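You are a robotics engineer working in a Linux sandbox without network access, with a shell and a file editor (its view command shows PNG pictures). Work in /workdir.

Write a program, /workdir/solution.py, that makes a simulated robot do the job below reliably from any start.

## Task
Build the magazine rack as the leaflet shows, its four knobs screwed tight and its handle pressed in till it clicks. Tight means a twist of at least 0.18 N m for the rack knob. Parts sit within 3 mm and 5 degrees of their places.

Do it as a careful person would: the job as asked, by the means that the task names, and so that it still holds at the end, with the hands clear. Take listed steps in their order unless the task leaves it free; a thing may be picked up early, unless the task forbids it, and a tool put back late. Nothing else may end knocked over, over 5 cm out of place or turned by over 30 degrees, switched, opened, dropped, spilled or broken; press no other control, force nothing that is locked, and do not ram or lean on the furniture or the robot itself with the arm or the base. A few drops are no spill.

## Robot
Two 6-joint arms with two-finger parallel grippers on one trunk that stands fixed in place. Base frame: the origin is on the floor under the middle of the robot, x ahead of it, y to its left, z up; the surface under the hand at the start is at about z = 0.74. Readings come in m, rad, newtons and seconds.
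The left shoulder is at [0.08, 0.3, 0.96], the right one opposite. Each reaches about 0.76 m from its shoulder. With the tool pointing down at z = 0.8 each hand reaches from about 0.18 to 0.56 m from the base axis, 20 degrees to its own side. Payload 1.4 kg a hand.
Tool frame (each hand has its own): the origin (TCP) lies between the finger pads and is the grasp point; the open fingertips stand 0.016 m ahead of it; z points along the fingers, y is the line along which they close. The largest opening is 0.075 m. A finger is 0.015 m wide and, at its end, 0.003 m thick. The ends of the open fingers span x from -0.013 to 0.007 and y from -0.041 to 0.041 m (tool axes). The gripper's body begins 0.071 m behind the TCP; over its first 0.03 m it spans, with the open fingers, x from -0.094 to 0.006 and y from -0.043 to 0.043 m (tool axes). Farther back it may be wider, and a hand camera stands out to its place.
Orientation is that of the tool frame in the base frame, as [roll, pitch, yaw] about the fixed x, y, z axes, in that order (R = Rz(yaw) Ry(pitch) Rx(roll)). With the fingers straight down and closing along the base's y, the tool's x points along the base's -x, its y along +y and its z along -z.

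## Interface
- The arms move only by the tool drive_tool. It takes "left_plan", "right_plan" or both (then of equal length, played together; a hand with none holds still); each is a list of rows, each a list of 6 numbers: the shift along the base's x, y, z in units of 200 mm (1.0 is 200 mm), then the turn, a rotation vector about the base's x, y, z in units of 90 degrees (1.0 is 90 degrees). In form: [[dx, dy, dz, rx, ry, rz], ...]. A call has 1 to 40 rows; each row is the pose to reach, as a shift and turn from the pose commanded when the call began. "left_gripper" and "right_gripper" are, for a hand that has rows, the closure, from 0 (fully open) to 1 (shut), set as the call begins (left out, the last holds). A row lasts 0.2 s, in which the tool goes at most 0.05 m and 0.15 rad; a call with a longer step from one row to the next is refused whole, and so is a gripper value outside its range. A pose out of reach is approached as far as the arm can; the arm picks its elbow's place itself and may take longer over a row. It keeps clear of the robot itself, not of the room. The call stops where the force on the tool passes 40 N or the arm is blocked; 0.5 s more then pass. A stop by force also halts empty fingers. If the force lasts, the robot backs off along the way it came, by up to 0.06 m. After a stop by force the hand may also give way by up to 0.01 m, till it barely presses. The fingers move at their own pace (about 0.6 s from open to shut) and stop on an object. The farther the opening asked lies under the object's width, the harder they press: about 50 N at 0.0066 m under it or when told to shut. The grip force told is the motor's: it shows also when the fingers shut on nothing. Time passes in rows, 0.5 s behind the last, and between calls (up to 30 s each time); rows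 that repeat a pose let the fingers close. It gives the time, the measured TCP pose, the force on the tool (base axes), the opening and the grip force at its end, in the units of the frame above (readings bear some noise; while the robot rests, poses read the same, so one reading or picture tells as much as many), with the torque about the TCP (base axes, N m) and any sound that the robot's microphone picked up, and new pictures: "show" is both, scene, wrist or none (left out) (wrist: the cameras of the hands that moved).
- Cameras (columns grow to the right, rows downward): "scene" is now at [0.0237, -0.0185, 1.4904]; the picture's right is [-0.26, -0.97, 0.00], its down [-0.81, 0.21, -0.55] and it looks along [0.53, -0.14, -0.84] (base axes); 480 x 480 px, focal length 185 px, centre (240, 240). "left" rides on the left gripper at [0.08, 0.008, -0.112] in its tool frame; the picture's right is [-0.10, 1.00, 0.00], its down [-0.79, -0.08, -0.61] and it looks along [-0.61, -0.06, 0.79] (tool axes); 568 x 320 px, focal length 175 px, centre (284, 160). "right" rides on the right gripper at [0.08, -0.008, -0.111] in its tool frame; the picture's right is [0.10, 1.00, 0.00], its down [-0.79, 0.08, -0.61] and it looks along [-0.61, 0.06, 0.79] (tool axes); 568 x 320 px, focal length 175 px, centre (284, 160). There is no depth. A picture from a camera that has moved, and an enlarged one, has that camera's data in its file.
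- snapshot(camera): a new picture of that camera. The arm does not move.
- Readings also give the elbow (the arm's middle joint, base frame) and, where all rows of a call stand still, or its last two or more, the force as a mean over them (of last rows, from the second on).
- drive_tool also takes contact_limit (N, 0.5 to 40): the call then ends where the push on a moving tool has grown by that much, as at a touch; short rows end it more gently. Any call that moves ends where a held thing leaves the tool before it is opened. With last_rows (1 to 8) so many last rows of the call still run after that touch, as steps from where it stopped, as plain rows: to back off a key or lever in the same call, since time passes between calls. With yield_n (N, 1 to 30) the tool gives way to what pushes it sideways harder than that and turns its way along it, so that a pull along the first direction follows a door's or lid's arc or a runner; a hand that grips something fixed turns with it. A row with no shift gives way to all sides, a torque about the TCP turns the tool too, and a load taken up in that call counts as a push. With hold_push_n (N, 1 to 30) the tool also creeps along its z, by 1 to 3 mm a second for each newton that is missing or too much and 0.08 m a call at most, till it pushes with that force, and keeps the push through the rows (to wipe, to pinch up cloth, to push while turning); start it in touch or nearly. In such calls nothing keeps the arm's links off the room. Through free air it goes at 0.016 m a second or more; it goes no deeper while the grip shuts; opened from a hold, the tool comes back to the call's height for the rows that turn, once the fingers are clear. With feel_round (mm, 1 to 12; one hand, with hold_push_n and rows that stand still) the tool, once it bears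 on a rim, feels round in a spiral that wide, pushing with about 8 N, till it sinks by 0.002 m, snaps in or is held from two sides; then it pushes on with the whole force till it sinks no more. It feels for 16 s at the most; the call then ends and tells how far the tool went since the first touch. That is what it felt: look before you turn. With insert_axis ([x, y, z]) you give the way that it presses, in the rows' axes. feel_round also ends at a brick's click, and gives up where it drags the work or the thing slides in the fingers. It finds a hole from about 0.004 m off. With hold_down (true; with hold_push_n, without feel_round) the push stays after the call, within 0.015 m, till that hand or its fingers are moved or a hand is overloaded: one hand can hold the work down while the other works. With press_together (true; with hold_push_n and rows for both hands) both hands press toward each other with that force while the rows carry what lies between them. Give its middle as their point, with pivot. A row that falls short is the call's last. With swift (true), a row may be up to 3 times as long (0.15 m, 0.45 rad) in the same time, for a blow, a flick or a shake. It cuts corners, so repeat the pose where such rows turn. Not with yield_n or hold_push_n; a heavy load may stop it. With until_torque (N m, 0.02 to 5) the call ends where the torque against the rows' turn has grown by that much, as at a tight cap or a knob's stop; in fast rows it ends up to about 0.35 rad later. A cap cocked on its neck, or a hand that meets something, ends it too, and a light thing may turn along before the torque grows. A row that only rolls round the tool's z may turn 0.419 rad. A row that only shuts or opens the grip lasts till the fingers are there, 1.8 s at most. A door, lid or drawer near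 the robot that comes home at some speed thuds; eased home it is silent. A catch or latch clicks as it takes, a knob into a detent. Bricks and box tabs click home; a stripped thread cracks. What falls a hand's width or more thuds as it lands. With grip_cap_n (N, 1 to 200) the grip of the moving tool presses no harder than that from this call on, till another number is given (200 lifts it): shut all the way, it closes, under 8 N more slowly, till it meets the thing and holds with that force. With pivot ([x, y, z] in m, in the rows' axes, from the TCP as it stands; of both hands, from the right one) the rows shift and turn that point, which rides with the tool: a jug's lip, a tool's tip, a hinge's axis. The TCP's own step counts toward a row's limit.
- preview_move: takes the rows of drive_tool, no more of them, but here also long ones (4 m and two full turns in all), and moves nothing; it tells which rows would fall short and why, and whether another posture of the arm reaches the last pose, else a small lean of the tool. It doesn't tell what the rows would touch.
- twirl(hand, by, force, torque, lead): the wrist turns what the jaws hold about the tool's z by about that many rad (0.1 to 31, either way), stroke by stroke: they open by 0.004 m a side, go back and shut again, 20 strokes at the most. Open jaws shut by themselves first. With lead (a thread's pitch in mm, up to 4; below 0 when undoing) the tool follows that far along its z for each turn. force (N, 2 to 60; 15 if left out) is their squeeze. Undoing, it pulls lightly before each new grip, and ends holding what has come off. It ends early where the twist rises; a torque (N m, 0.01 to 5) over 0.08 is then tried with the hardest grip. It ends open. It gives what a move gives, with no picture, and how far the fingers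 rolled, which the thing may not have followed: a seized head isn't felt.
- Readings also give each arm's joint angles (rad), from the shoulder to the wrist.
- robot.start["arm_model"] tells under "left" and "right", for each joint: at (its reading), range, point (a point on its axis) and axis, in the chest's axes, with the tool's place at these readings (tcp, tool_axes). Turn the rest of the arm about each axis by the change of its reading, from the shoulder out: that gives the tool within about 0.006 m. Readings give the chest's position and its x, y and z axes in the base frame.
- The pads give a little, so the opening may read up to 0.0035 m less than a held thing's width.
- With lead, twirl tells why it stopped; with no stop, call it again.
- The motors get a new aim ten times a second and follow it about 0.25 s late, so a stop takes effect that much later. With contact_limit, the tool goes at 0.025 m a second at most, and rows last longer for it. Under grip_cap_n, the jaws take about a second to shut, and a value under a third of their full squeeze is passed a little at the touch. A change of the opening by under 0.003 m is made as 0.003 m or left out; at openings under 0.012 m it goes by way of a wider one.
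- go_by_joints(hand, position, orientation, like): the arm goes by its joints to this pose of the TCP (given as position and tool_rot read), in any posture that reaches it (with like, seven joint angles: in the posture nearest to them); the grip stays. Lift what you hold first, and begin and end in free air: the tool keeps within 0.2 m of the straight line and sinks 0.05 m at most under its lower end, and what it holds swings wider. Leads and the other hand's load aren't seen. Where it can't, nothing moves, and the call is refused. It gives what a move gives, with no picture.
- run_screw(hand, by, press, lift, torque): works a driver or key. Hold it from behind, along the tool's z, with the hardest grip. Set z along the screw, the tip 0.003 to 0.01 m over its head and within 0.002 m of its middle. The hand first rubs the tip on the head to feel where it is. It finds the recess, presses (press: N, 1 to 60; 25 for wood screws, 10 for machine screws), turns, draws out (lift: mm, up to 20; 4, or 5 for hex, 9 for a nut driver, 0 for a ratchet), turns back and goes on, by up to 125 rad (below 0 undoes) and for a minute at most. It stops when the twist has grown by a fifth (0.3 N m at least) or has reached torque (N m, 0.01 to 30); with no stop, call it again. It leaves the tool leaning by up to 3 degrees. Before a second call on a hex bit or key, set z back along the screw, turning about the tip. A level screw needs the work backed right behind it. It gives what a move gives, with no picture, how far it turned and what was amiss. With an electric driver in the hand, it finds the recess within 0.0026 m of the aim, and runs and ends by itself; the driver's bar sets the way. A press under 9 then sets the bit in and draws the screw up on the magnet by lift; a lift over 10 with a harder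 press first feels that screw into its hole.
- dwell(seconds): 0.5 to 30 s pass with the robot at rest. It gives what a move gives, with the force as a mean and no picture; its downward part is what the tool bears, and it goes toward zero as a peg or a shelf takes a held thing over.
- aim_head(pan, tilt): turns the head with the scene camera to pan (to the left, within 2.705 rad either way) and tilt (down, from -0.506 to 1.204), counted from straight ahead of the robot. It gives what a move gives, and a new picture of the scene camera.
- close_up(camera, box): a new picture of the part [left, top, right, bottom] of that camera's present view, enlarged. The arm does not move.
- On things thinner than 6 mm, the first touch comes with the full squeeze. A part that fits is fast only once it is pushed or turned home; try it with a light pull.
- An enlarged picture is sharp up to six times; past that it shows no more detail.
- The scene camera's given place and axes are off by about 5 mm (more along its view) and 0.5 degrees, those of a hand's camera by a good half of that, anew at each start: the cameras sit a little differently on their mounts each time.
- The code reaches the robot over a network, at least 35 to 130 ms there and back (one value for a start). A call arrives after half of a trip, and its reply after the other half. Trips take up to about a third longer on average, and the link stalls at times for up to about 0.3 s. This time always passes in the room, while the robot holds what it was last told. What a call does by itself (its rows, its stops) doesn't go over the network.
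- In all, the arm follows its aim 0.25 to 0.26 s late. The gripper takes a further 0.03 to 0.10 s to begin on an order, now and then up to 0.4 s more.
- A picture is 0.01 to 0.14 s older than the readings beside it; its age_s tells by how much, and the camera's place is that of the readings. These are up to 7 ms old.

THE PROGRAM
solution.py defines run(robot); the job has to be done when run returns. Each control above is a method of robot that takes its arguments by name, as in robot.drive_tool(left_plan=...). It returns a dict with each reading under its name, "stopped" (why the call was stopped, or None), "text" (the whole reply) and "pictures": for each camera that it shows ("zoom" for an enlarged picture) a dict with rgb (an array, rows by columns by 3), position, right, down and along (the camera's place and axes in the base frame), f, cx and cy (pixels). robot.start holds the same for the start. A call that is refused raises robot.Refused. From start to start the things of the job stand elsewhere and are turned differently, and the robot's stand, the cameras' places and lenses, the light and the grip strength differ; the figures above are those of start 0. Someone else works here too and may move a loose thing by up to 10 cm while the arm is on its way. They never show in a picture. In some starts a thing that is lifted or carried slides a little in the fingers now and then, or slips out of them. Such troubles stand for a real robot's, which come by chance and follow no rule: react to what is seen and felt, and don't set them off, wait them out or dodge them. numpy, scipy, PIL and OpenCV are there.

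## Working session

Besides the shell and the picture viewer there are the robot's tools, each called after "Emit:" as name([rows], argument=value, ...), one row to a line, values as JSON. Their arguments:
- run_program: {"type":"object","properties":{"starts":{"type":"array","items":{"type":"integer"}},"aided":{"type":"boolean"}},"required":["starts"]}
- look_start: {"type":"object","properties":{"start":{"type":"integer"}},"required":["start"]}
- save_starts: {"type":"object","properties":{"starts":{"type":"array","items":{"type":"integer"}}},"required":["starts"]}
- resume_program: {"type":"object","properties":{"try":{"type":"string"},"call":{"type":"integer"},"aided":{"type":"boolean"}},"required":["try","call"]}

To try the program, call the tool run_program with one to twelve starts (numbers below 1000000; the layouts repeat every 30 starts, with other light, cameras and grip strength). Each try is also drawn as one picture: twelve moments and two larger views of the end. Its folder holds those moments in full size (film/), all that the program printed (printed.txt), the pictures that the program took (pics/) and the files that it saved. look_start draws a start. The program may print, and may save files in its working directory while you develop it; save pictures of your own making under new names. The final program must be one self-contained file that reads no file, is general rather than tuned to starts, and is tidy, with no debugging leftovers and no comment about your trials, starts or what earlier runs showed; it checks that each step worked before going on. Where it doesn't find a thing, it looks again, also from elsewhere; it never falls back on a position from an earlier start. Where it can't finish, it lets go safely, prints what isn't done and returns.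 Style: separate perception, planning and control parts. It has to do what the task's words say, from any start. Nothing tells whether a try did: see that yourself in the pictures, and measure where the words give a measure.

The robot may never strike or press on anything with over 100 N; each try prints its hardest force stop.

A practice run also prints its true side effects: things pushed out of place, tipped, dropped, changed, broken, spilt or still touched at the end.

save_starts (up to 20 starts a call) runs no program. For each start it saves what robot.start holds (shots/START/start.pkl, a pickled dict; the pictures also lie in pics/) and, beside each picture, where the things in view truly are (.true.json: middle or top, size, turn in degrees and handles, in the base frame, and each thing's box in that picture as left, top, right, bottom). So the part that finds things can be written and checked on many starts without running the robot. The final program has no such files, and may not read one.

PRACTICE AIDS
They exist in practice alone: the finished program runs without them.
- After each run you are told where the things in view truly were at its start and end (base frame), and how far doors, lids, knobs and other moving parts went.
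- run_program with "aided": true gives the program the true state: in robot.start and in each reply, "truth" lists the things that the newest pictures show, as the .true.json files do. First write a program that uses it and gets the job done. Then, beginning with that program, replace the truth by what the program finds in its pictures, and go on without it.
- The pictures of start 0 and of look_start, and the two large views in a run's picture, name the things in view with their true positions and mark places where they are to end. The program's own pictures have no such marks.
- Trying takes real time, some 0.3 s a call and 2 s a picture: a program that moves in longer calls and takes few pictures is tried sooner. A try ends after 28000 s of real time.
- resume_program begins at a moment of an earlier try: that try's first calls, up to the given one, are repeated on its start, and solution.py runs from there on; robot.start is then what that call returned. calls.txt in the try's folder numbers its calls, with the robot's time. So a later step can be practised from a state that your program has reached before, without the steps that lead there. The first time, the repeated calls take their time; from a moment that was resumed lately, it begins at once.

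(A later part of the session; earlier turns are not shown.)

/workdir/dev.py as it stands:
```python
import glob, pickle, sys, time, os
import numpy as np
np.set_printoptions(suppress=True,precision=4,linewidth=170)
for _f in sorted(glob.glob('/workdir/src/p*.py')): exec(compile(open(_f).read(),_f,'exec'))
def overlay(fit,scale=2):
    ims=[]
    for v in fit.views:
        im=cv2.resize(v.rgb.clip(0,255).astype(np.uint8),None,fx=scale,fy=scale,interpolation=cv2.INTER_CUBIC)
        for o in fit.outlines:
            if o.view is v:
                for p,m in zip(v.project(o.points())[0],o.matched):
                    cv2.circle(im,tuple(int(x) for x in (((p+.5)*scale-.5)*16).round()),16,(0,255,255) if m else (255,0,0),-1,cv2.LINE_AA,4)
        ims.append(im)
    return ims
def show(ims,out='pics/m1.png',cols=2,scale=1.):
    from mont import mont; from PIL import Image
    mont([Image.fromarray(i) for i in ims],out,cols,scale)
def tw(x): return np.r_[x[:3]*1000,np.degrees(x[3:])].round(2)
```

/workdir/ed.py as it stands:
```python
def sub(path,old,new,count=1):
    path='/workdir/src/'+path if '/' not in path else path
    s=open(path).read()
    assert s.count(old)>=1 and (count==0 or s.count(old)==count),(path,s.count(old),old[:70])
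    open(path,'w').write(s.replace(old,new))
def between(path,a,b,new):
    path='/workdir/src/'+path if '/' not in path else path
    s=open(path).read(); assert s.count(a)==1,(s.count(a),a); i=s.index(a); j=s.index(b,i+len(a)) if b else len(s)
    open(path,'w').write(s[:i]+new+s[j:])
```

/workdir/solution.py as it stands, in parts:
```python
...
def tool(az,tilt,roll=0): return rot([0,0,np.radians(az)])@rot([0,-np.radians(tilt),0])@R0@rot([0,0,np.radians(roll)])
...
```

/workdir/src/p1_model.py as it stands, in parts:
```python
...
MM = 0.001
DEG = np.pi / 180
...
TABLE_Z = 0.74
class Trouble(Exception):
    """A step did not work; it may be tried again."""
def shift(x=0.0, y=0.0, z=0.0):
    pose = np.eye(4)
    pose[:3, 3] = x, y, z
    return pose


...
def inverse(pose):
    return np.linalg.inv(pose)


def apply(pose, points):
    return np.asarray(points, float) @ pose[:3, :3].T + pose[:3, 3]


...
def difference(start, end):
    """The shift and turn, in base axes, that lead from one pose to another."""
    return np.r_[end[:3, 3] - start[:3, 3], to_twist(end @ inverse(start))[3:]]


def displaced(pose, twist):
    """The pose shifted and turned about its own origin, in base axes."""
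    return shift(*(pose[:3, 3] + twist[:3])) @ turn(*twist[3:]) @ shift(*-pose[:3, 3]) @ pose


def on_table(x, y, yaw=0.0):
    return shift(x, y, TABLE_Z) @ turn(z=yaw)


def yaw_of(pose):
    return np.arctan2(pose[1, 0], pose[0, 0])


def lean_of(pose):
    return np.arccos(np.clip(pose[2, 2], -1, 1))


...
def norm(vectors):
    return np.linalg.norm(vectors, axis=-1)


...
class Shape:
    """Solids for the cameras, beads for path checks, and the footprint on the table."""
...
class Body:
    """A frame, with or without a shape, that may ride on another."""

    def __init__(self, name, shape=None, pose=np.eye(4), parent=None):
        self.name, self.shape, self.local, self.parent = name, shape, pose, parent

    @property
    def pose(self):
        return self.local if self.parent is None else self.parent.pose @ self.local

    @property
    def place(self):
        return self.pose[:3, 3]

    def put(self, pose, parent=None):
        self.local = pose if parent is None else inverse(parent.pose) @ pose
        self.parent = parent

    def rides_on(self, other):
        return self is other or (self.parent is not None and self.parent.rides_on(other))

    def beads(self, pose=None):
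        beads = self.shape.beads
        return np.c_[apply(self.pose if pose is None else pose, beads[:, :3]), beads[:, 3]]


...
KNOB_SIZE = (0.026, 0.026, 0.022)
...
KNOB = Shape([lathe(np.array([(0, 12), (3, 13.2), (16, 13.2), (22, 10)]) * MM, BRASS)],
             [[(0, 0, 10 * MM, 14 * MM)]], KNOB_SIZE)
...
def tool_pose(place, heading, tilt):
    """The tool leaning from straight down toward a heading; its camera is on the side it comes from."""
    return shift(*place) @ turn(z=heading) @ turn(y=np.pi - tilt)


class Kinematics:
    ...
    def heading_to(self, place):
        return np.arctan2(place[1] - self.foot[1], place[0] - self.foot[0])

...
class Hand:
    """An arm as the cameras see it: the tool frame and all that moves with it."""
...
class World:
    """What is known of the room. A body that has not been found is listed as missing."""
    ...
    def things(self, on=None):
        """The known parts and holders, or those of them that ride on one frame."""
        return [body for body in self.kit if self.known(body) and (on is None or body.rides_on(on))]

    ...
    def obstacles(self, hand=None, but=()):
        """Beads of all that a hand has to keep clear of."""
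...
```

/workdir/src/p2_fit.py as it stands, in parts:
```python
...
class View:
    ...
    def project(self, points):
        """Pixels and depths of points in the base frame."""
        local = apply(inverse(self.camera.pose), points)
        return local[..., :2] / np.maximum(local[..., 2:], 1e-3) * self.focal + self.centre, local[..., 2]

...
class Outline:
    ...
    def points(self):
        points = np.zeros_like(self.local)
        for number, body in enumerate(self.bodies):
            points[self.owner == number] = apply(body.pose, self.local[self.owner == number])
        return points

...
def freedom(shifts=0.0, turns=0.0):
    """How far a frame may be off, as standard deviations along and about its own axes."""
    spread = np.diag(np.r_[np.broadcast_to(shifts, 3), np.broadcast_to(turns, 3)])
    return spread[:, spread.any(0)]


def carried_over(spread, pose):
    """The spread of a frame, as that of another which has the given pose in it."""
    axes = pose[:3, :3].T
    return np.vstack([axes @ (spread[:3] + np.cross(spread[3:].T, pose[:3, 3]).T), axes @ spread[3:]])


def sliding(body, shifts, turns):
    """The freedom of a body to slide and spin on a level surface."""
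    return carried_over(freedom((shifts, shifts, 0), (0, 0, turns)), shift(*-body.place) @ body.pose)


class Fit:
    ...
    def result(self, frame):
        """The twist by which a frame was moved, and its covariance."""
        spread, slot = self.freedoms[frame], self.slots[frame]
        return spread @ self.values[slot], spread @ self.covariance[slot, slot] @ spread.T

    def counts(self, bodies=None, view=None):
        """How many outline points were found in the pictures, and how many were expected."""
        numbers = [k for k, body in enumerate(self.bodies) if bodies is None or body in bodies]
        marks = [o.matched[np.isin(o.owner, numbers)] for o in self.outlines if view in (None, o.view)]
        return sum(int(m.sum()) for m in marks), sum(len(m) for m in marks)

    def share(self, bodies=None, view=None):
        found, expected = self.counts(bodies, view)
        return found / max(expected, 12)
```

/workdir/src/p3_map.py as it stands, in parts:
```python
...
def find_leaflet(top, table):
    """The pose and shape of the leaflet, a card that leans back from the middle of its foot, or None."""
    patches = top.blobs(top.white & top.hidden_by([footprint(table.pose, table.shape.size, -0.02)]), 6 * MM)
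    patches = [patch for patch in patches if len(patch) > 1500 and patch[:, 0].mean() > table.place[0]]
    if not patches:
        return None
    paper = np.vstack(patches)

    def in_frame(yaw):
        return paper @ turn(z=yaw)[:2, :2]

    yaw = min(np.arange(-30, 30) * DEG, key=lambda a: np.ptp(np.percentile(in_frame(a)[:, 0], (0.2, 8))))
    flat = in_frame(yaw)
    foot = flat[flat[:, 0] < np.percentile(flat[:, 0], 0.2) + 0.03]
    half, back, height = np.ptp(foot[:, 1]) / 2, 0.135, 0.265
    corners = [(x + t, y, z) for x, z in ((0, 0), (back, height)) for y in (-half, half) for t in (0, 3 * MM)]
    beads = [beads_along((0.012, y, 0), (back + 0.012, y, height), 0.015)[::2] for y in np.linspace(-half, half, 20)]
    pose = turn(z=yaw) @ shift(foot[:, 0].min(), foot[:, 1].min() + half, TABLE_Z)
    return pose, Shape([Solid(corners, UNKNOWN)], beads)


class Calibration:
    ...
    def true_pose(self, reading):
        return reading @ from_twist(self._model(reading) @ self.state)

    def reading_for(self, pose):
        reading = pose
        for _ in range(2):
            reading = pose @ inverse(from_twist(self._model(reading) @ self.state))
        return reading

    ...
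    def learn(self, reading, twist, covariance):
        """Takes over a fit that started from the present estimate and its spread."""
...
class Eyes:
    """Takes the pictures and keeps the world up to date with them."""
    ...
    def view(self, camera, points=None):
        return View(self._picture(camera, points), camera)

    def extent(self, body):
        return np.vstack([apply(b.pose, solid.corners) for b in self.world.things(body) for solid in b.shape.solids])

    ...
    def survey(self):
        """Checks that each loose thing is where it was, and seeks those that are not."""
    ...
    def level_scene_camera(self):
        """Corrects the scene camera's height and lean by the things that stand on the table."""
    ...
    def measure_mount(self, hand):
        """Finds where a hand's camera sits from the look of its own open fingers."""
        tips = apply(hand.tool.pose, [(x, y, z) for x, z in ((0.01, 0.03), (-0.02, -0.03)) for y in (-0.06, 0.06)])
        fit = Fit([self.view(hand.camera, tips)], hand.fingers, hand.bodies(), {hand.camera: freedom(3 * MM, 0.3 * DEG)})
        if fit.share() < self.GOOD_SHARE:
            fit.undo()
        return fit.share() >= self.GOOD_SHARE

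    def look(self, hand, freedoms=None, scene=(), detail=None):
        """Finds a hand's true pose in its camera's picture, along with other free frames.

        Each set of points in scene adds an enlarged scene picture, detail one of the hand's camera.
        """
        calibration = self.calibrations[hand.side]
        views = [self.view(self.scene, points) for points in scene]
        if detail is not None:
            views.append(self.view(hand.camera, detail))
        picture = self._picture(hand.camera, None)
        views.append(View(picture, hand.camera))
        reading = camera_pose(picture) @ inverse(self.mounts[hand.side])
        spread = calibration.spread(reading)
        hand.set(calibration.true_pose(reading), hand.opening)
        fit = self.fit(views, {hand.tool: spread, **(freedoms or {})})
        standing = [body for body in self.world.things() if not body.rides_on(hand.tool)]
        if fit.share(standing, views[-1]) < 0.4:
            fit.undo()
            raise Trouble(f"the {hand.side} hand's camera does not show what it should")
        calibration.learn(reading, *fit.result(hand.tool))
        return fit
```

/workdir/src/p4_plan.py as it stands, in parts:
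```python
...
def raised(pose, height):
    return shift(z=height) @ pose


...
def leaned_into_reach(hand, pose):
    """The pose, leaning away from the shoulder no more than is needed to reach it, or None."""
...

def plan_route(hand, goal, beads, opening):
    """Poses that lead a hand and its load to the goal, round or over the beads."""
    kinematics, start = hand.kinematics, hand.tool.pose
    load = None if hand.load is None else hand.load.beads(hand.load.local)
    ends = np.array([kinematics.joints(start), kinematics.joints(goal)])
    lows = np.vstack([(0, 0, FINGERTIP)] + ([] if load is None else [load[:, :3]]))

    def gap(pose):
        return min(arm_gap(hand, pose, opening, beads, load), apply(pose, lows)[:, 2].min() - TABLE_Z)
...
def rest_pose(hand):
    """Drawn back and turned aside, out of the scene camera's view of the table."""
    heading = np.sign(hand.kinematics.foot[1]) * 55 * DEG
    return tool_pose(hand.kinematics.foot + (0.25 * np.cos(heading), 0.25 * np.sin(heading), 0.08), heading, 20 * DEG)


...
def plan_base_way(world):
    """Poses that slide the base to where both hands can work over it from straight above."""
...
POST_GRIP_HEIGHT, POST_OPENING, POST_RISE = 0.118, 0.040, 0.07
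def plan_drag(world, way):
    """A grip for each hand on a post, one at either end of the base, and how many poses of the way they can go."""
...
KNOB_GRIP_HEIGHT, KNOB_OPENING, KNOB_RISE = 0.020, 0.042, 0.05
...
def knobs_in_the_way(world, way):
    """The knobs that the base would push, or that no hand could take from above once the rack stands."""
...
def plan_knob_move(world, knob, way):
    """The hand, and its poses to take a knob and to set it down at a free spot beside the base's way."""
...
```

View /workdir/pics/m1.png

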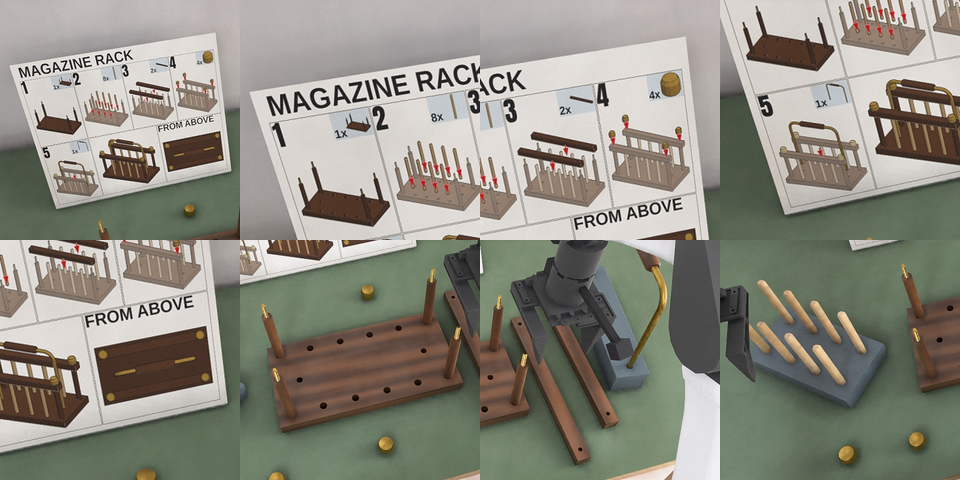

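```bash
cd /workdir && cat > src/p5_control.py <<'EOF'
# =============================================================================
# CONTROL
# =============================================================================

FAST, SLOW, CREEP = 0.036, 0.012, 0.004  # metres a row


class Arms:
    """Sends true tool poses to the motors and keeps the hands' models at their readings."""

    ROW_UNITS = np.r_[[0.2] * 3, [np.pi / 2] * 3]
    MAX_ROWS = 40

    def __init__(self, robot, world, calibrations):
        self.robot, self.world, self.calibrations = robot, world, calibrations
        self.reply = None
        self.note(robot.start)

    def note(self, reply):
        self.reply = reply
        for side, hand in self.world.hands.items():
            hand.set(self.calibrations[side].true_pose(self.reading(hand)), reply[side + "_width"])
        return reply

    def reading(self, hand):
        pose = shift(*self.reply[hand.side + "_position"])
        pose[:3, :3] = Rotation.from_euler("xyz", self.reply[hand.side + "_tool_rot"]).as_matrix()
        return pose

    def force(self, hand):
        return np.array(self.reply[hand.side + "_wrist_force"])

    def play(self, twists, openings=None, **options):
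        """One call of the motors, with a list of twists for each hand; tells why it stopped early, if it did."""
        for hand, rows in twists.items():
            options[hand.side + "_plan"] = (np.array(rows) / self.ROW_UNITS).tolist()
        for hand, opening in (openings or {}).items():
            options[hand.side + "_gripper"] = float(np.clip(1 - opening / MAX_OPENING, 0, 1))
        try:
            return self.note(self.robot.drive_tool(**options))["stopped"]
        except self.robot.Refused as refusal:
            raise Trouble(f"a move was refused: {refusal}") from refusal

    def drive(self, paths, pace, rests=0, openings=None, **options):
        """Moves hands together through lists of poses of equal length; tells why it stopped early, if it did."""
        tracks = {hand: [self.reading(hand)] + [self.calibrations[hand.side].reading_for(pose) for pose in poses]
                  for hand, poses in paths.items()}
        legs = {hand: np.array([difference(a, b) for a, b in zip(track, track[1:])]) for hand, track in tracks.items()}
        lengths = np.max([np.maximum(norm(leg[:, :3]), 0.28 * norm(leg[:, 3:])) for leg in legs.values()], 0)
        marks = np.r_[0, np.cumsum(lengths + 1e-9)]
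        ticks = np.interp(np.linspace(0, marks[-1], int(marks[-1] / pace) + 2), marks, np.arange(len(marks)))
        ticks = np.r_[ticks, [ticks[-1]] * rests] * (1 - 1e-9)
        rows = {hand: [displaced(tracks[hand][int(t)], legs[hand][int(t)] * (t % 1)) for t in ticks] for hand in paths}
        for first in range(0, len(ticks) - 1, self.MAX_ROWS):
            stopped = self.play({hand: [difference(poses[first], pose) for pose in poses[first + 1:][:self.MAX_ROWS]]
                                 for hand, poses in rows.items()}, openings, **options)
            if stopped:
                return stopped
        return None

    def move(self, hand, *poses, pace=SLOW, rests=0, opening=None, **options):
        """A move that nothing should stop."""
        stopped = self.drive({hand: poses}, pace, rests, None if opening is None else {hand: opening}, **options)
        if stopped:
            raise Trouble(f"the {hand.side} hand was stopped: {stopped}")

    def travel(self, hand, goal, opening=None):
        """Goes to a pose by a way that is clear of all known things."""
        route = plan_route(hand, goal, self.world.obstacles(hand), hand.opening)
        self.move(hand, *route, pace=FAST, rests=2)
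        if opening is not None:
            self.open(hand, opening)

    def settle(self, hand, goal, within=1 * MM, tries=4):
        """Repeats small moves till the tool is read to be at the goal."""
        for _ in range(tries):
            error = difference(hand.tool.pose, goal)
            if max(norm(error[:3]), 0.1 * norm(error[3:])) < within:
                break
            self.move(hand, goal, rests=1)

    def feel(self, hand, goal, push):
        """Creeps toward a pose; tells whether something was met on the way."""
        return self.drive({hand: [goal]}, CREEP, contact_limit=push) is not None

    def open(self, hand, opening):
        if abs(hand.opening - opening) > 3 * MM:
            self.play({hand: np.zeros((1, 6))}, {hand: opening}, grip_cap_n=200)

    def shut(self, hand, force=200):
        self.play({hand: np.zeros((3, 6))}, {hand: 0.0}, grip_cap_n=force)


EOF
cat > src/p6_job.py <<'EOF'
# =============================================================================
# JOB
# =============================================================================


class Builder:
    def __init__(self, robot):
        self.world = World({side: Hand(side, (0.06, y, 0.96)) for side, y in (("left", 0.3), ("right", -0.3))})
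        self.left, self.right = self.hands = list(self.world.hands.values())
        self.eyes = Eyes(robot, self.world)
        self.arms = Arms(robot, self.world, self.eyes.calibrations)

    def wake(self):
        arms, left, right = self.arms, self.left, self.right
        self.eyes.open({hand.side: arms.reading(hand) for hand in self.hands})
        arms.open(right, 0.03)
        paths = {right: [shift(0, 0.02, 0.04) @ right.tool.pose, shift(-0.02, 0.04, 0.09) @ right.tool.pose],
                 left: [raised(left.tool.pose, 0.04), shift(-0.02, 0, 0.09) @ left.tool.pose]}
        arms.drive(paths, SLOW)
        arms.drive({hand: [tool_pose(hand.kinematics.foot * (1, 0.9, 1) + (0.19, 0, 0.08), 0, 15 * DEG), rest_pose(hand)]
                    for hand in self.hands}, FAST)
        self.eyes.survey()
        self.eyes.level_scene_camera()

    def get_bearings(self):
        for hand in self.hands:
            foot = hand.kinematics.foot
            heading = hand.kinematics.heading_to(self.world.base.place)
            self.arms.travel(hand, tool_pose(foot + (0.29 * np.cos(heading), 0.29 * np.sin(heading), 0.05), heading, 10 * DEG), MAX_OPENING)
            self.eyes.measure_mount(hand)
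            self.eyes.look(hand)

    def bring_base(self):
        world, arms, eyes = self.world, self.arms, self.eyes
        way = plan_base_way(world)
        grips, count = plan_drag(world, way)
        for hand, grip in grips.items():
            arms.open(hand, POST_OPENING)
            arms.travel(hand, leaned_into_reach(hand, raised(world.base.pose @ grip, POST_RISE)))
            eyes.look(hand)
            arms.settle(hand, leaned_into_reach(hand, raised(world.base.pose @ grip, POST_RISE)), 2 * MM)
            arms.move(hand, world.base.pose @ grip, rests=1)
            eyes.look(hand)
            arms.settle(hand, world.base.pose @ grip, 1.5 * MM)
        for hand in grips:
            arms.shut(hand, 30)
        arms.drive({hand: [raised(pose, 0.004) @ grip for pose in [world.base.pose] + way[:count]] + [way[count - 1] @ grip]
                    for hand, grip in grips.items()}, SLOW, rests=1)
        world.base.put(way[count - 1])
        for hand in grips:
            arms.open(hand, POST_OPENING)
        arms.drive({hand: [raised(hand.tool.pose, POST_RISE)] for hand in grips}, SLOW)
        for hand in grips:
            arms.travel(hand, rest_pose(hand))
        eyes.survey()


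def run(robot):
    builder = Builder(robot)
EOF
cat > devwrap.py <<'EOF'


# ---------------- development wrapper ----------------
import pickle as _pickle, time as _time, traceback as _tb, os as _os
np.set_printoptions(suppress=True, precision=1, linewidth=200)
_LOG = open('log.txt', 'w')
def LOG(*a): print(*a, file=_LOG, flush=True)
def TW(x): return np.r_[x[:3] * 1000, np.degrees(x[3:])].round(1)
class _Proxy:
    def __init__(s, r, n=0): s.r, s.n, s.start, s.Refused, s.truth, s.clock = r, n, r.start, r.Refused, r.start.get('truth'), 0
    def __getattr__(s, name):
        def call(**k):
            s.n += 1
            try: rep = getattr(s.r, name)(**k)
            except s.Refused as e:
                LOG(f'#{s.n} {name} REFUSED {e}'); raise
            if rep.get('truth'): s.truth = rep['truth']
            if 'left_position' in rep:
                s.clock = rep['clock']
                o = {a: (round(b, 2) if isinstance(b, float) else b) for a, b in k.items() if not a.endswith('_plan')}
                t = f"#{s.n} {rep['clock']:.0f}s {name if name != 'drive_tool' else ''} {o if o else ''}"
                for h in ('left', 'right'):
                    if h + '_plan' in k or k.get('hand') == h:
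                        if h + '_plan' in k: t += f" {h[0].upper()} {len(k[h + '_plan'])}r {TW(np.array(k[h + '_plan'][-1]) * Arms.ROW_UNITS)}"
                        t += f" p{np.array(rep[h + '_position']) * 1000} F{np.array(rep[h + '_wrist_force'])} w{rep[h + '_width'] * 1000:.1f} g{rep[h + '_gripper_force']:.0f}"
                extra = [l for l in rep['text'].split('\n') if not l.startswith(('left_', 'right_', 'clock', 'chest', 'head pan', 'truth'))]
                LOG(t, ('STOP ' + str(rep['stopped'])) if rep['stopped'] else '', '|'.join(extra)[:400])
            return rep
        return call
_Fit = Fit
_ROBOT = None
class Fit(_Fit):
    def __init__(s, *a, **k):
        t = _time.process_time(); super().__init__(*a, **k)
        ims = []
        for v in s.views:
            im = cv2.resize(v.rgb.clip(0, 255).astype(np.uint8), None, fx=1.5, fy=1.5, interpolation=cv2.INTER_CUBIC)
            for o in s.outlines:
                if o.view is v:
                    for p, m in zip(v.project(o.points())[0], o.matched):
                        cv2.circle(im, tuple(int(x) for x in (((p + .5) * 1.5 - .5) * 16).round()), 14, (0, 255, 255) if m else (255, 0, 0), -1, cv2.LINE_AA, 4)
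            ims.append(cv2.copyMakeBorder(im, 0, int(max(w.size[1] for w in s.views) * 1.5) - im.shape[0], 0, 0, cv2.BORDER_CONSTANT))
        _os.makedirs('fits', exist_ok=True); name = f'fits/{_ROBOT.n}'
        while _os.path.exists(name + '.jpg'): name += 'b'
        cv2.imwrite(name + '.jpg', np.hstack(ims)[..., ::-1])
        LOG(f'   {name} {_time.process_time() - t:.1f}s', [s.counts(None, v) for v in s.views],
            *[f'{f.name}{TW(s.result(f)[0])}{s.counts([b for b in s.bodies if b.rides_on(f)])}' for f in list(s.freedoms)[:4]])
def _names(): return {k: v for k, v in globals().items() if isinstance(v, (type, Shape)) and getattr(v, '__module__', __name__) == Shape.__module__}
def SAVE(b, tag):
    ids = {id(v): k for k, v in _names().items()}; ids[id(_ROBOT)] = '_ROBOT'
    class P(_pickle.Pickler):
        def persistent_id(s, o): return ids.get(id(o))
    with open(f'state_{_ROBOT.n}.pkl', 'wb') as f: P(f).dump(b)
    LOG(f'== checkpoint {tag} call {_ROBOT.n} t={_ROBOT.clock:.0f}')
def LOAD(path):
    class U(_pickle.Unpickler):
        def persistent_load(s, k): return globals()[k]
    return U(open(path, 'rb')).load()
_TRUE = {'base': ('magazine rack base', .083), 'spindle': ('spindle', .07), 'rail': ('rack rail', .01), 'knob': ('rack knob', .011), 'handle': ('rack handle', .1155)}
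def CHECK(b, bodies=None):
    for body in bodies or b.world.things():
        if body.name in _TRUE and _ROBOT.truth:
            n, z = _TRUE[body.name]; c = apply(body.pose, UP * z)
            T = [t for t in _ROBOT.truth if t['name'] == n]
            if T:
                t = min(T, key=lambda t: norm(c - t['centre']))
                LOG(f"   truth {body.name} at {np.array(t['centre']) * 1000} err {(c - t['centre']) * 1000} yaw {yaw_of(body.pose) / DEG:.1f}/{t['yaw']} tilt {lean_of(body.pose) / DEG:.1f}/{t.get('tilt')}")
_run = run
def run(robot):
    global _ROBOT
    _ROBOT = _Proxy(robot, int(RESUME.split('_')[-1][:-4]) if RESUME else 0)
    try: main(LOAD(RESUME) if RESUME else Builder(_ROBOT))
    except Exception: LOG(_tb.format_exc()); print(_tb.format_exc()[-600:])
EOF
cat > build.py <<'EOF'
"""build.py            -> final solution.py
   build.py exp/x.py [state.pkl] -> development build with main(builder) from exp/x.py"""
import glob, sys, os
s=''.join(open(f).read() for f in sorted(glob.glob('/workdir/src/p*.py')))
if len(sys.argv)>1:
    s+=open('/workdir/devwrap.py').read()+f"\nRESUME={os.path.abspath(sys.argv[2]) if len(sys.argv)>2 else None!r}\n"+open(sys.argv[1]).read()
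compile(s,'solution.py','exec'); open('/workdir/solution.py','w').write(s)
EOF
cat > exp/m1.py <<'EOF'
def main(b):
    b.wake(); LOG('missing',[x.name for x in b.world.missing]); b.eyes.view(b.eyes.scene); CHECK(b)
    b.get_bearings(); SAVE(b,'bearings')
    LOG('in way',len(knobs_in_the_way(b.world,plan_base_way(b.world))))
    b.bring_base(); b.eyes.view(b.eyes.scene); CHECK(b,[b.world.base]); SAVE(b,'base')
EOF
./py - <<'EOF'
from ed import *
sub('p3_map.py',"    paper = np.vstack(patches)\n","    paper = patches[0]\n")
EOF
./py build.py exp/m1.py; python3 -c "
import pickle;s=pickle.load(open('shots/3/start.pkl','rb'));print(s['text'][:900]);print(s['arm_model']['left'])"; for i in 0 3 7 11; do python3 -c "
import pickle;s=pickle.load(open('shots/$i/start.pkl','rb'));print(s['chest position'],s['chest axes'])"; done; timeout 500 ./py exp/a8.py
```

```text
clock: 0.0
left_position: [0.3135, 0.552, 0.8866]
left_tool_rot: [3.13, 0.002, -3.136]
left_wrist_force: [-0.2, -0.5, 0.5]
left_wrist_torque: [-0.01, -0.02, 0.02]
left_width: 0.0749
left_gripper_force: 0.1
left_joint angles: [-0.7, 0.49, 0.0, 1.585, 1.058, 1.58, -0.695]
left_elbow: [0.1711, 0.3929, 1.1929]
right_position: [0.3997, -0.2992, 0.8847]
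right_tool_rot: [3.136, 0.005, -3.134]
right_wrist_force: [-1.9, 0.2, -0.1]
right_wrist_torque: [-0.01, 0.0, -0.02]
right_width: 0.0749
right_gripper_force: 0.0
right_joint angles: [0.002, 0.473, 0.0, 1.618, 1.045, 1.566, -0.005]
right_elbow: [0.2, -0.3, 1.1951]
chest position: [-0.0001, 0.0, 0.96]
chest axes: [[1.0, 0.0, 0.0], [0.0, 1.0, 0.0], [0.0, 0.0, 1.0]]
head pan, tilt: [-0.08, 1.04]
{'at': [-0.69918, 0.49044, 0.0, 1.58493, 1.05715, 1.57935, -0.69447], 'range': [[-2.58309, 3.01942], [-1.53589, 2.05949], [0.0, 0.0], [0.03491, 3.05433], [-1.53589, 1.53589], [0.03491, 3.10669], [-2.05949, 2.05949]], 'point': [[0.06, 0.3, -0.0409], [0.0753, 0.3129, 0.0], [0.0753, 0.3129, 0.0], [0.1705, 0.3929, 0.2329], [0.3568, 0.5496, 0.1669], [0.3876, 0.5755, 0.0933], [0.3574, 0.5505, 0.0577]], 'axis': [[0.0, 0.0, -1.0], [-0.6436, 0.7653, 0.0], [0.0, 0.0, 0.0], [-0.6436, 0.7653, 0.0], [-0.6436, 0.7653, 0.0], [0.7653, 0.6436, 0.0091], [-0.0014, -0.0125, 0.9999]], 'slides': [False, False, False, False, False, False, False], 'tcp': [0.3136, 0.5519, -0.0734], 'tool_axes': [[-1.0, -0.0049, -0.0015], [-0.0049, 0.9999, 0.0125], [0.0014, 0.0125, -0.9999]]}
[0.0, 0.0001, 0.9599] [[1.0, 0.0, 0.0], [0.0, 1.0, 0.0], [0.0, 0.0, 1.0]]
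[-0.0001, 0.0, 0.96] [[1.0, 0.0, 0.0], [0.0, 1.0, 0.0], [0.0, 0.0, 1.0]]
[-0.0002, -0.0001, 0.96] [[1.0, 0.0, 0.0], [0.0, 1.0, 0.0], [0.0, 0.0, 1.0]]
[0.0, -0.0, 0.9601] [[1.0, 0.0, 0.0], [0.0, 1.0, 0.0], [0.0, 0.0, 1.0]]
0 goal [ 0.33  -0.048] -90 n=12 l0 r0 r25 | drag 12 15 15 sp 30 20 10 15 15 10 20 15 rail 5 0 handle 25 studs [0.3, 0.42, 0.2, 0.38] 8
1 goal [0.384 0.   ] -90 n=11 l0 l0 r0  !!a knob cannot be moved out of the way 3
2 goal [0.33  0.016] -90 n=20 r0 r0 l0 l0 | drag 20 15 15 sp 15 10 10 15 15 10 10 15 rail 15 5 handle 25 studs [0.25, 0.4, 0.28, 0.41] 9
3 goal [0.372 0.   ] 90 n=12 l0 r0 r0 | drag 12 15 15 sp 25 15 10 15 25 20 15 15 rail 20 5 handle 25 studs [0.15, 0.37, 0.15, 0.37] 7
4 goal [0.42  0.064] 90 n=26 l25 r12 r0 | drag 26 45 15 sp 25 15 15 10 15 10 10 15 rail 40 20 handle 45 studs [-0.14, 0.23, 0.04, 0.35] 8
5 goal [0.33 0.  ] 90 n=18 l0 r0 l0 r0 | drag 18 15 15 sp 20 10 10 15 15 10 15 15 rail 10 0 handle 35 studs [0.26, 0.4, 0.26, 0.4] 8
6 goal [0.33 0.04] -90 n=14 r0 r25 | drag 14 15 15 sp 15 10 10 15 15 10 10 15 rail 20 5 handle 25 studs [0.21, 0.38, 0.3, 0.41] 7
7 goal [ 0.33  -0.008] -90 n=17 l0 l0 r0 r0 | drag 17 15 15 sp 20 10 10 15 15 10 10 15 rail 10 !!the rail cannot be brought to its place 9
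8 goal [ 0.414 -0.04 ] -90 n=16 r35 l0 l25 | drag 16 25 15 sp 35 30 25 20 25 10 15 25 rail 25 15 handle 45 studs [0.03, 0.35, -0.14, 0.28] 6
9 goal [0.366 0.032] -90 n=16 l0 r12 r0 | drag 16 15 15 sp 20 10 20 20 15 10 25 25 rail 25 5 handle 25 studs [0.12, 0.35, 0.21, 0.39] 7
10 goal [0.33  0.016] -90 n=12 l0 r0 r0 | drag 12 15 15 sp 15 10 10 15 15 10 15 15 rail 15 5 handle 30 studs [0.25, 0.4, 0.28, 0.41] 9
11 goal [ 0.366 -0.008] -90 n=19 r0 r42 l0 l0 | drag 19 25 15 sp 25 20 10 15 15 10 10 15 rail 15 5 handle 30 studs [0.18, 0.38, 0.16, 0.37] 8
12 goal [ 0.366 -0.032] -90 n=18 l0 l0 r0 r0 | drag 18 25 15 sp 30 20 15 15 15 10 15 15 rail 15 5 handle 45 studs [0.21, 0.39, 0.12, 0.35] 7
13 goal [0.378 0.   ] -90 n=15 l0 r0 r25 | drag 15 15 15 sp 25 20 10 15 15 10 10 15 rail 20 5 handle 25 studs [0.13, 0.37, 0.13, 0.37] 7
14 goal [0.366 0.   ] -90 n=15 l42 r0 l12 | drag 15 15 15 sp 25 15 10 15 15 10 10 15 rail 15 5 handle 35 studs [0.17, 0.38, 0.17, 0.38] 8
15 goal [0.372 0.   ] 90 n=24 r0 r25 | drag 24 15 55 sp 25 15 10 10 15 10 10 15 rail 20 5 handle 25 studs [0.15, 0.37, 0.15, 0.37] 7
16 goal [ 0.372 -0.032] 90 n=26 r0 r35 | drag 26 15 45 sp 30 25 15 15 15 10 15 15 rail 15 0 handle 25 studs [0.19, 0.39, 0.09, 0.35] 8
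17 goal [0.372 0.   ] -90 n=14 r0 r0 | drag 14 15 15 sp 25 20 10 15 15 10 10 20 rail 20 5 handle 25 studs [0.15, 0.37, 0.15, 0.37] 7
18 goal [ 0.33  -0.008] -90 n=14 l12 l0 r0 r0 | drag 14 15 15 sp 20 10 10 15 15 10 10 15 rail 10 0 handle 20 studs [0.27, 0.41, 0.25, 0.4] 8
19 goal [0.372 0.   ] -90 n=10 l0 r0 r0 | drag 10 15 15 sp 25 15 10 15 15 10 10 15 rail 20 10 handle 25 studs [0.15, 0.37, 0.15, 0.37] 8
```

```bash
cd /workdir && ./py - <<'EOF'
from dev import *
from lay import things
for s in range(20):
    st=pickle.load(open(f'shots/{s}/start.pkl','rb'));h=[t for t in things(s) if t['name']=='rack handle'][0]
    print(s,np.round(st['left_position'],2),np.round(st['right_position'],2),h['centre'][:2],h['yaw'])
EOF
```

```text
0 [0.4  0.3  0.89] [ 0.4  -0.3   0.88] [0.509, -0.458] -8.0
1 [0.4  0.3  0.88] [ 0.31 -0.3   0.88] [0.52, -0.348] 1.0
2 [0.33 0.54 0.89] [ 0.4  -0.3   0.88] [0.486, -0.381] 21.0
3 [0.31 0.55 0.89] [ 0.4  -0.3   0.88] [0.436, -0.385] 2.0
4 [0.28 0.58 0.89] [ 0.4  -0.3   0.87] [0.492, -0.347] 16.0
5 [0.4  0.3  0.89] [ 0.31 -0.3   0.88] [0.576, -0.382] -10.0
6 [0.27 0.58 0.89] [ 0.31 -0.3   0.88] [0.459, -0.345] 27.0
7 [0.4  0.3  0.89] [ 0.4  -0.3   0.88] [0.534, -0.458] -5.0
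8 [0.4  0.3  0.88] [ 0.4  -0.3   0.88] [0.563, -0.493] 16.0
9 [0.29 0.57 0.89] [ 0.39 -0.22  0.88] [0.496, -0.352] -2.0
10 [0.29 0.57 0.89] [ 0.31 -0.3   0.88] [0.546, -0.35] -16.0
11 [0.4  0.3  0.89] [ 0.4  -0.3   0.88] [0.518, -0.442] 1.0
12 [0.4  0.3  0.89] [ 0.4  -0.3   0.88] [0.59, -0.421] 12.0
13 [0.31 0.56 0.89] [ 0.4  -0.3   0.88] [0.503, -0.409] -13.0
14 [0.36 0.5  0.89] [ 0.4  -0.3   0.88] [0.507, -0.457] 34.0
15 [0.3  0.57 0.89] [ 0.4  -0.3   0.88] [0.457, -0.37] -11.0
16 [0.4  0.3  0.88] [ 0.31 -0.3   0.88] [0.525, -0.38] -9.0
17 [0.32 0.54 0.89] [ 0.4  -0.3   0.88] [0.443, -0.381] -8.0
18 [0.4  0.3  0.89] [ 0.4  -0.3   0.88] [0.429, -0.457] -20.0
19 [0.31 0.3  0.88] [ 0.4  -0.3   0.88] [0.439, -0.395] -28.0
```

View /workdir/pics/m1.png

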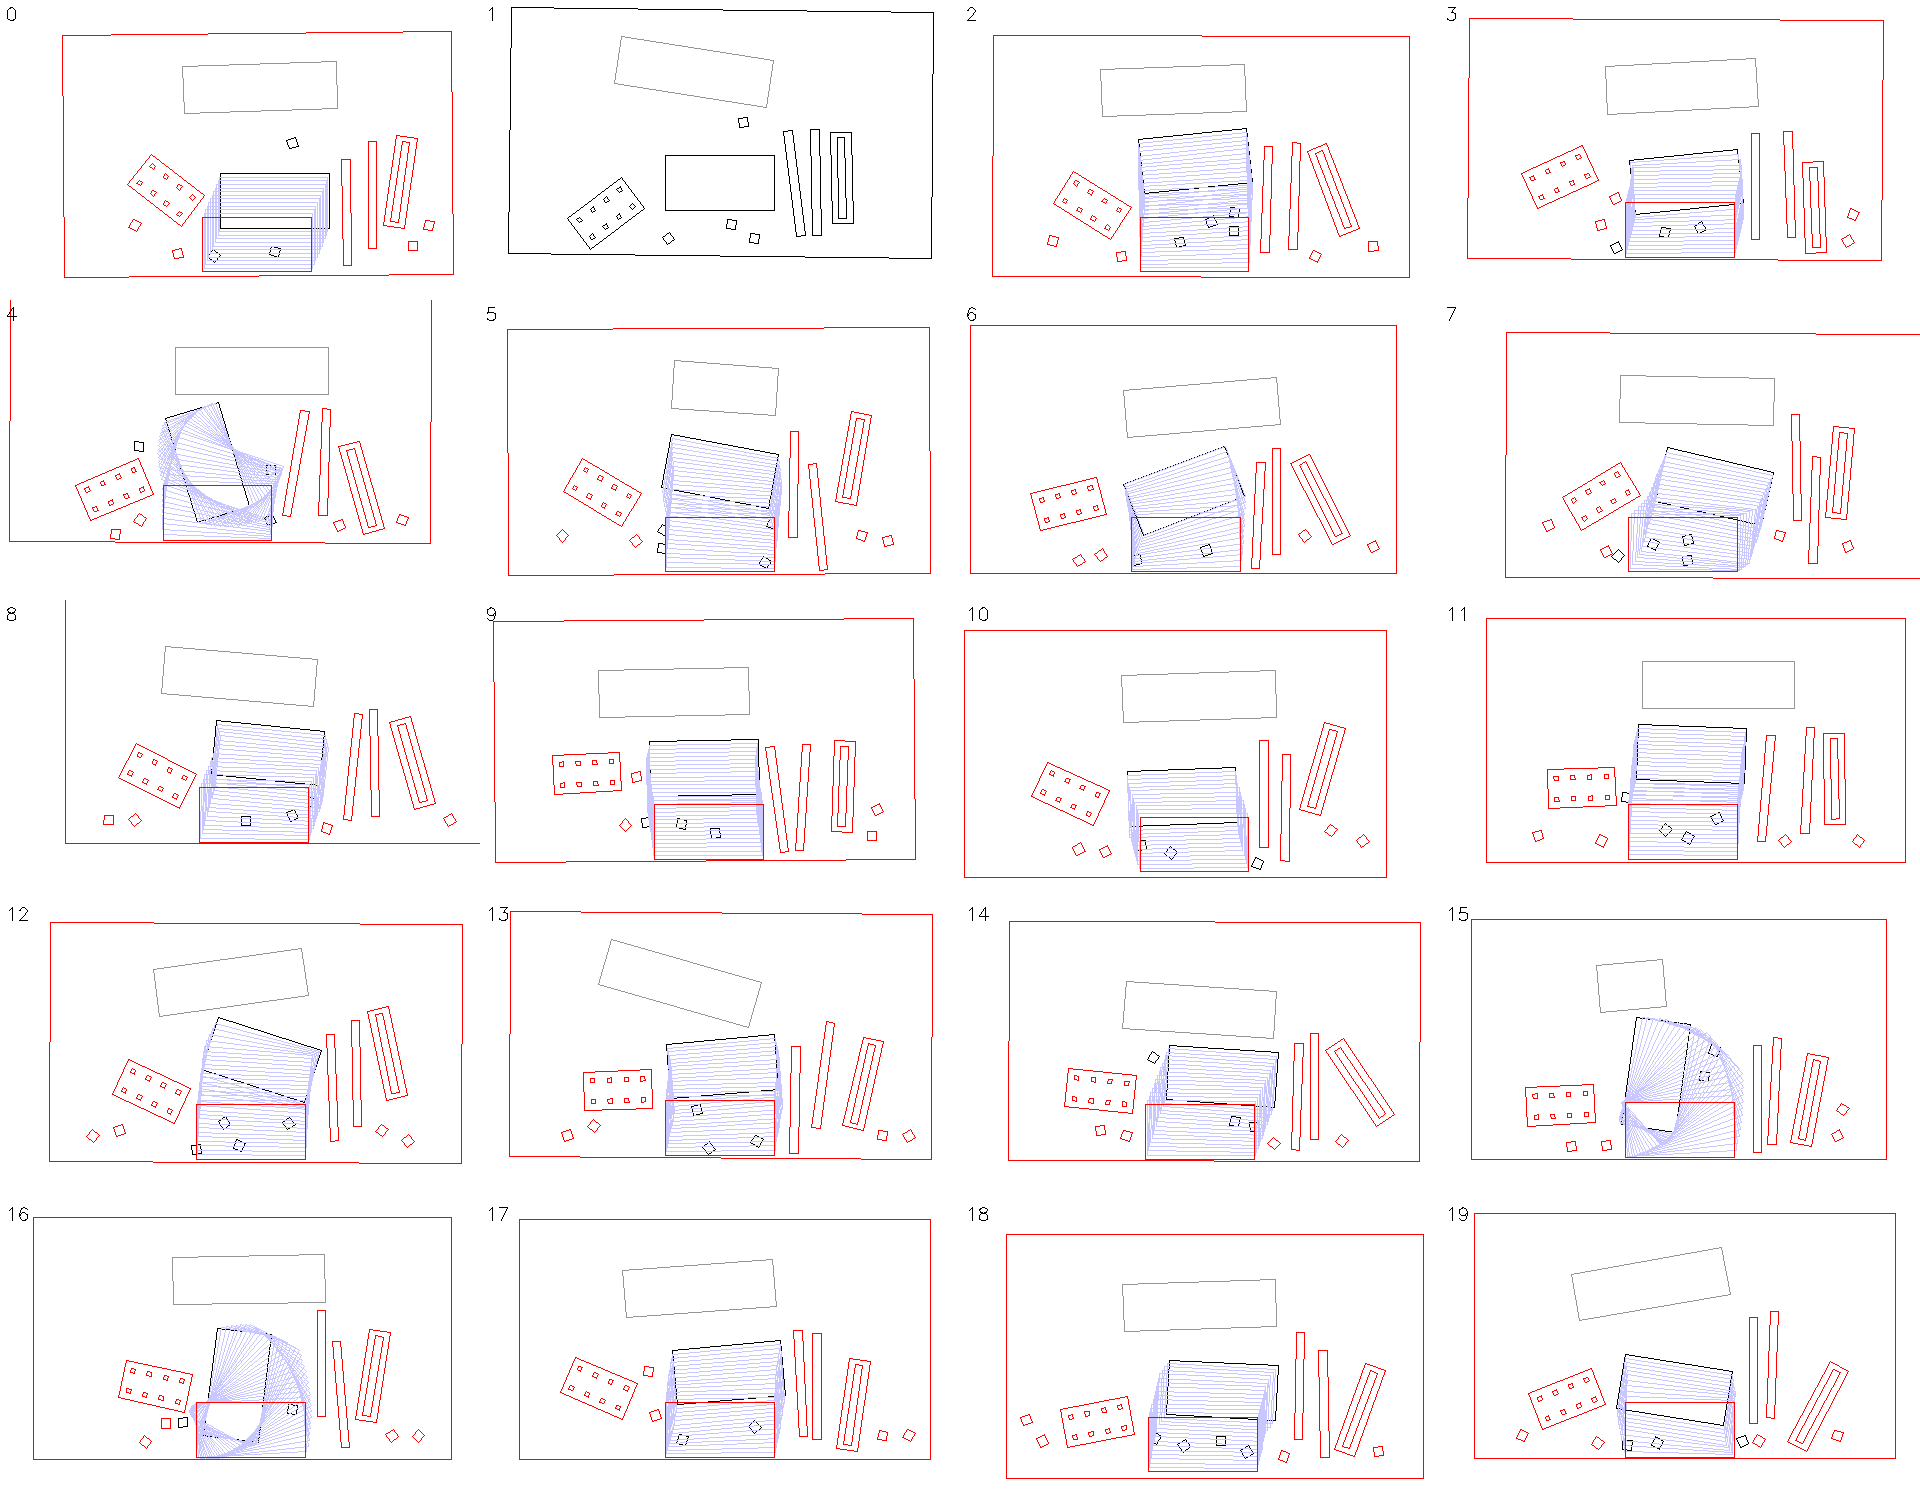

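```bash
cd /workdir && ./py - <<'EOF'
from ed import *
sub('p1_model.py','''    def put(self, pose, parent=None):''','''    @property
    def root(self):
        return self if self.parent is None else self.parent.root

    def put(self, pose, parent=None):''')
sub('p3_map.py','''        calibration.learn(reading, *fit.result(hand.tool))
        return fit
''','''        calibration.learn(reading, *fit.result(hand.tool))
        return fit

    def watch(self, hand, body):
        """Finds the hand's pose beside a part that it is about to take."""
        root = body.root
        fit = self.look(hand, {root: sliding(root, 1 * MM, 0.5 * DEG * (root.shape is not KNOB))}, [self.extent(root)])
        if fit.share([body]) < 0.4:
            raise Trouble(f"the {body.name} is no longer where it was")
''')
sub('p2_fit.py','''    return carried_over(freedom((shifts, shifts, 0), (0, 0, turns)), shift(*-body.place) @ body.pose)''','''    return carried_over(freedom((shifts, shifts, 0), (0, 0, turns)), shift(*-body.place) @ body.pose)''')
sub('p4_plan.py','''def plan_route(''','''def above(hand, pose, height):
    """A pose to come down from, or to rise to."""
    over = leaned_into_reach(hand, raised(pose, height))
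    return raised(pose, height) if over is None else over


def plan_route(''')
sub('p6_job.py','''    def bring_base(self):
        world, arms, eyes = self.world, self.arms, self.eyes
        way = plan_base_way(world)
        grips, count = plan_drag(world, way)
        for hand, grip in grips.items():
            arms.open(hand, POST_OPENING)
            arms.travel(hand, leaned_into_reach(hand, raised(world.base.pose @ grip, POST_RISE)))
            eyes.look(hand)
            arms.settle(hand, leaned_into_reach(hand, raised(world.base.pose @ grip, POST_RISE)), 2 * MM)
            arms.move(hand, world.base.pose @ grip, rests=1)
            eyes.look(hand)
            arms.settle(hand, world.base.pose @ grip, 1.5 * MM)
''','''    def reach_round(self, hand, body, pose, opening, rise):
        """Brings the open fingers down round a part."""
        arms, grip = self.arms, inverse(body.pose) @ pose
        arms.open(hand, opening)
        arms.travel(hand, above(hand, pose, rise))
        self.eyes.watch(hand, body)
        arms.settle(hand, above(hand, body.pose @ grip, rise), 2.5 * MM)
        arms.move(hand, raised(body.pose @ grip, 5 * MM), rests=1)
        self.eyes.watch(hand, body)
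        arms.settle(hand, body.pose @ grip, 1.5 * MM)

    def take(self, hand, body, pose, opening, width, rise):
        self.reach_round(hand, body, pose, opening, rise)
        self.arms.shut(hand)
        if abs(hand.opening - width + 1.5 * MM) > 3.5 * MM:
            raise Trouble(f"the fingers missed the {body.name}")
        body.put(body.pose, hand.tool)
        hand.load = body
        self.arms.move(hand, raised(hand.tool.pose, rise))

    def move_knob(self, knob, way):
        hand, take, leave = plan_knob_move(self.world, knob, way)
        self.take(hand, knob, take, KNOB_OPENING, KNOB_SIZE[0], KNOB_RISE)
        self.arms.travel(hand, raised(leave, 0.02))
        self.eyes.look(hand, {knob: carried_over(freedom((3 * MM, MM, 3 * MM), (0, 3 * DEG, 0)), knob.local)}, [self.eyes.extent(knob)])
        self.arms.feel(hand, raised(hand.tool.pose, TABLE_Z - knob.place[2] - 6 * MM), 8)
        knob.put(on_table(*knob.place[:2]))
        hand.load = None
        self.arms.open(hand, KNOB_OPENING)
        self.arms.move(hand, raised(hand.tool.pose, KNOB_RISE))
        self.eyes.watch(hand, knob)

    def bring_base(self):
        world, arms, eyes = self.world, self.arms, self.eyes
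        way = plan_base_way(world)
        for knob in knobs_in_the_way(world, way):
            self.move_knob(knob, way)
        grips, count = plan_drag(world, way)
        for hand, grip in grips.items():
            self.reach_round(hand, world.base, world.base.pose @ grip, POST_OPENING, POST_RISE)
''')
sub('p6_job.py','''            self.eyes.look(hand)

    def reach''','''            self.eyes.look(hand)
            self.arms.travel(hand, rest_pose(hand))

    def reach''')
sub('p6_job.py','''        self.eyes.watch(hand, knob)
''','''        self.eyes.watch(hand, knob)
        self.arms.travel(hand, rest_pose(hand))
''')
EOF
./py build.py exp/m1.py
```

```text
(no output)
```

Emit:
run_program(starts=[17], aided=true)

```text
start 17: the program ran to its end; ended at 137 s after 92 calls; force stops 0; side effects: none; picture: runs/006_start17/film.png
truly, at the start (base frame, m): magazine rack base middle [0.535, -0.026, 0.823], turned -85.0 degrees; spindle middle [0.491, 0.424, 0.817], turned -113.0 degrees; spindle middle [0.472, 0.38, 0.817], turned -113.0 degrees; spindle middle [0.454, 0.336, 0.817], turned -113.0 degrees; spindle middle [0.435, 0.291, 0.817], turned -113.0 degrees; spindle middle [0.546, 0.4, 0.817], turned -113.0 degrees; spindle middle [0.528, 0.356, 0.817], turned -113.0 degrees; spindle middle [0.509, 0.312, 0.817], turned -113.0 degrees; spindle middle [0.49, 0.268, 0.817], turned -113.0 degrees; rack rail middle [0.504, -0.231, 0.75], turned 3.0 degrees; rack rail middle [0.495, -0.277, 0.75], turned 0.0 degrees; rack knob middle [0.539, 0.204, 0.751], turned 171.0 degrees; rack knob middle [0.343, 0.107, 0.751], turned -15.0 degrees; rack knob middle [0.413, 0.184, 0.751], turned 21.0 degrees; rack knob middle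 [0.38, -0.099, 0.751], turned -46.0 degrees; rack handle middle [0.443, -0.381, 0.861], turned -8.0 degrees
truly, at the end (base frame, m): magazine rack base middle [0.535, -0.026, 0.823], turned -85.0 degrees; spindle middle [0.491, 0.424, 0.817], turned -113.0 degrees; spindle middle [0.472, 0.38, 0.817], turned -113.0 degrees; spindle middle [0.454, 0.336, 0.817], turned -113.0 degrees; spindle middle [0.435, 0.291, 0.817], turned -113.0 degrees; spindle middle [0.546, 0.4, 0.817], turned -113.0 degrees; spindle middle [0.528, 0.356, 0.817], turned -113.0 degrees; spindle middle [0.509, 0.312, 0.817], turned -113.0 degrees; spindle middle [0.49, 0.268, 0.817], turned -113.0 degrees; rack rail middle [0.504, -0.231, 0.75], turned 3.0 degrees; rack rail middle [0.495, -0.277, 0.75], turned 0.0 degrees; rack knob middle [0.539, 0.204, 0.751], turned 171.0 degrees; rack knob middle [0.358, -0.533, 0.751], turned 162.0 degrees; rack knob middle [0.351, 0.216, 0.751], turned 8.0 degrees; rack knob middle [0.358, -0.461, 0.751], turned -105.0 degrees; rack handle middle [0.443, -0.381, 0.861], turned -8.0 degrees
   b.bring_base(); b.eyes.view(b.eyes.scene); CHECK(b,[b.world.base]); SAVE(b,'base')
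    ~~~~~~~~~~~~^^
  File "solution.py", line 1493, in bring_base
    self.reach_round(hand, world.base, world.base.pose @ grip, POST_OPENING, POST_RISE)
    ~~~~~~~~~~~~~~~~^^^^^^^^^^^^^^^^^^^^^^^^^^^^^^^^^^^^^^^^^^^^^^^^^^^^^^^^^^^^^^^^^^^
  File "solution.py", line 1456, in reach_round
    arms.open(hand, opening)
    ~~~~~~~~~^^^^^^^^^^^^^^^
  File "solution.py", line 1413, in open
    if abs(hand.opening - opening) > 3 * MM:
           ^^^^^^^^^^^^
AttributeError: 'str' object has no attribute 'opening'
```

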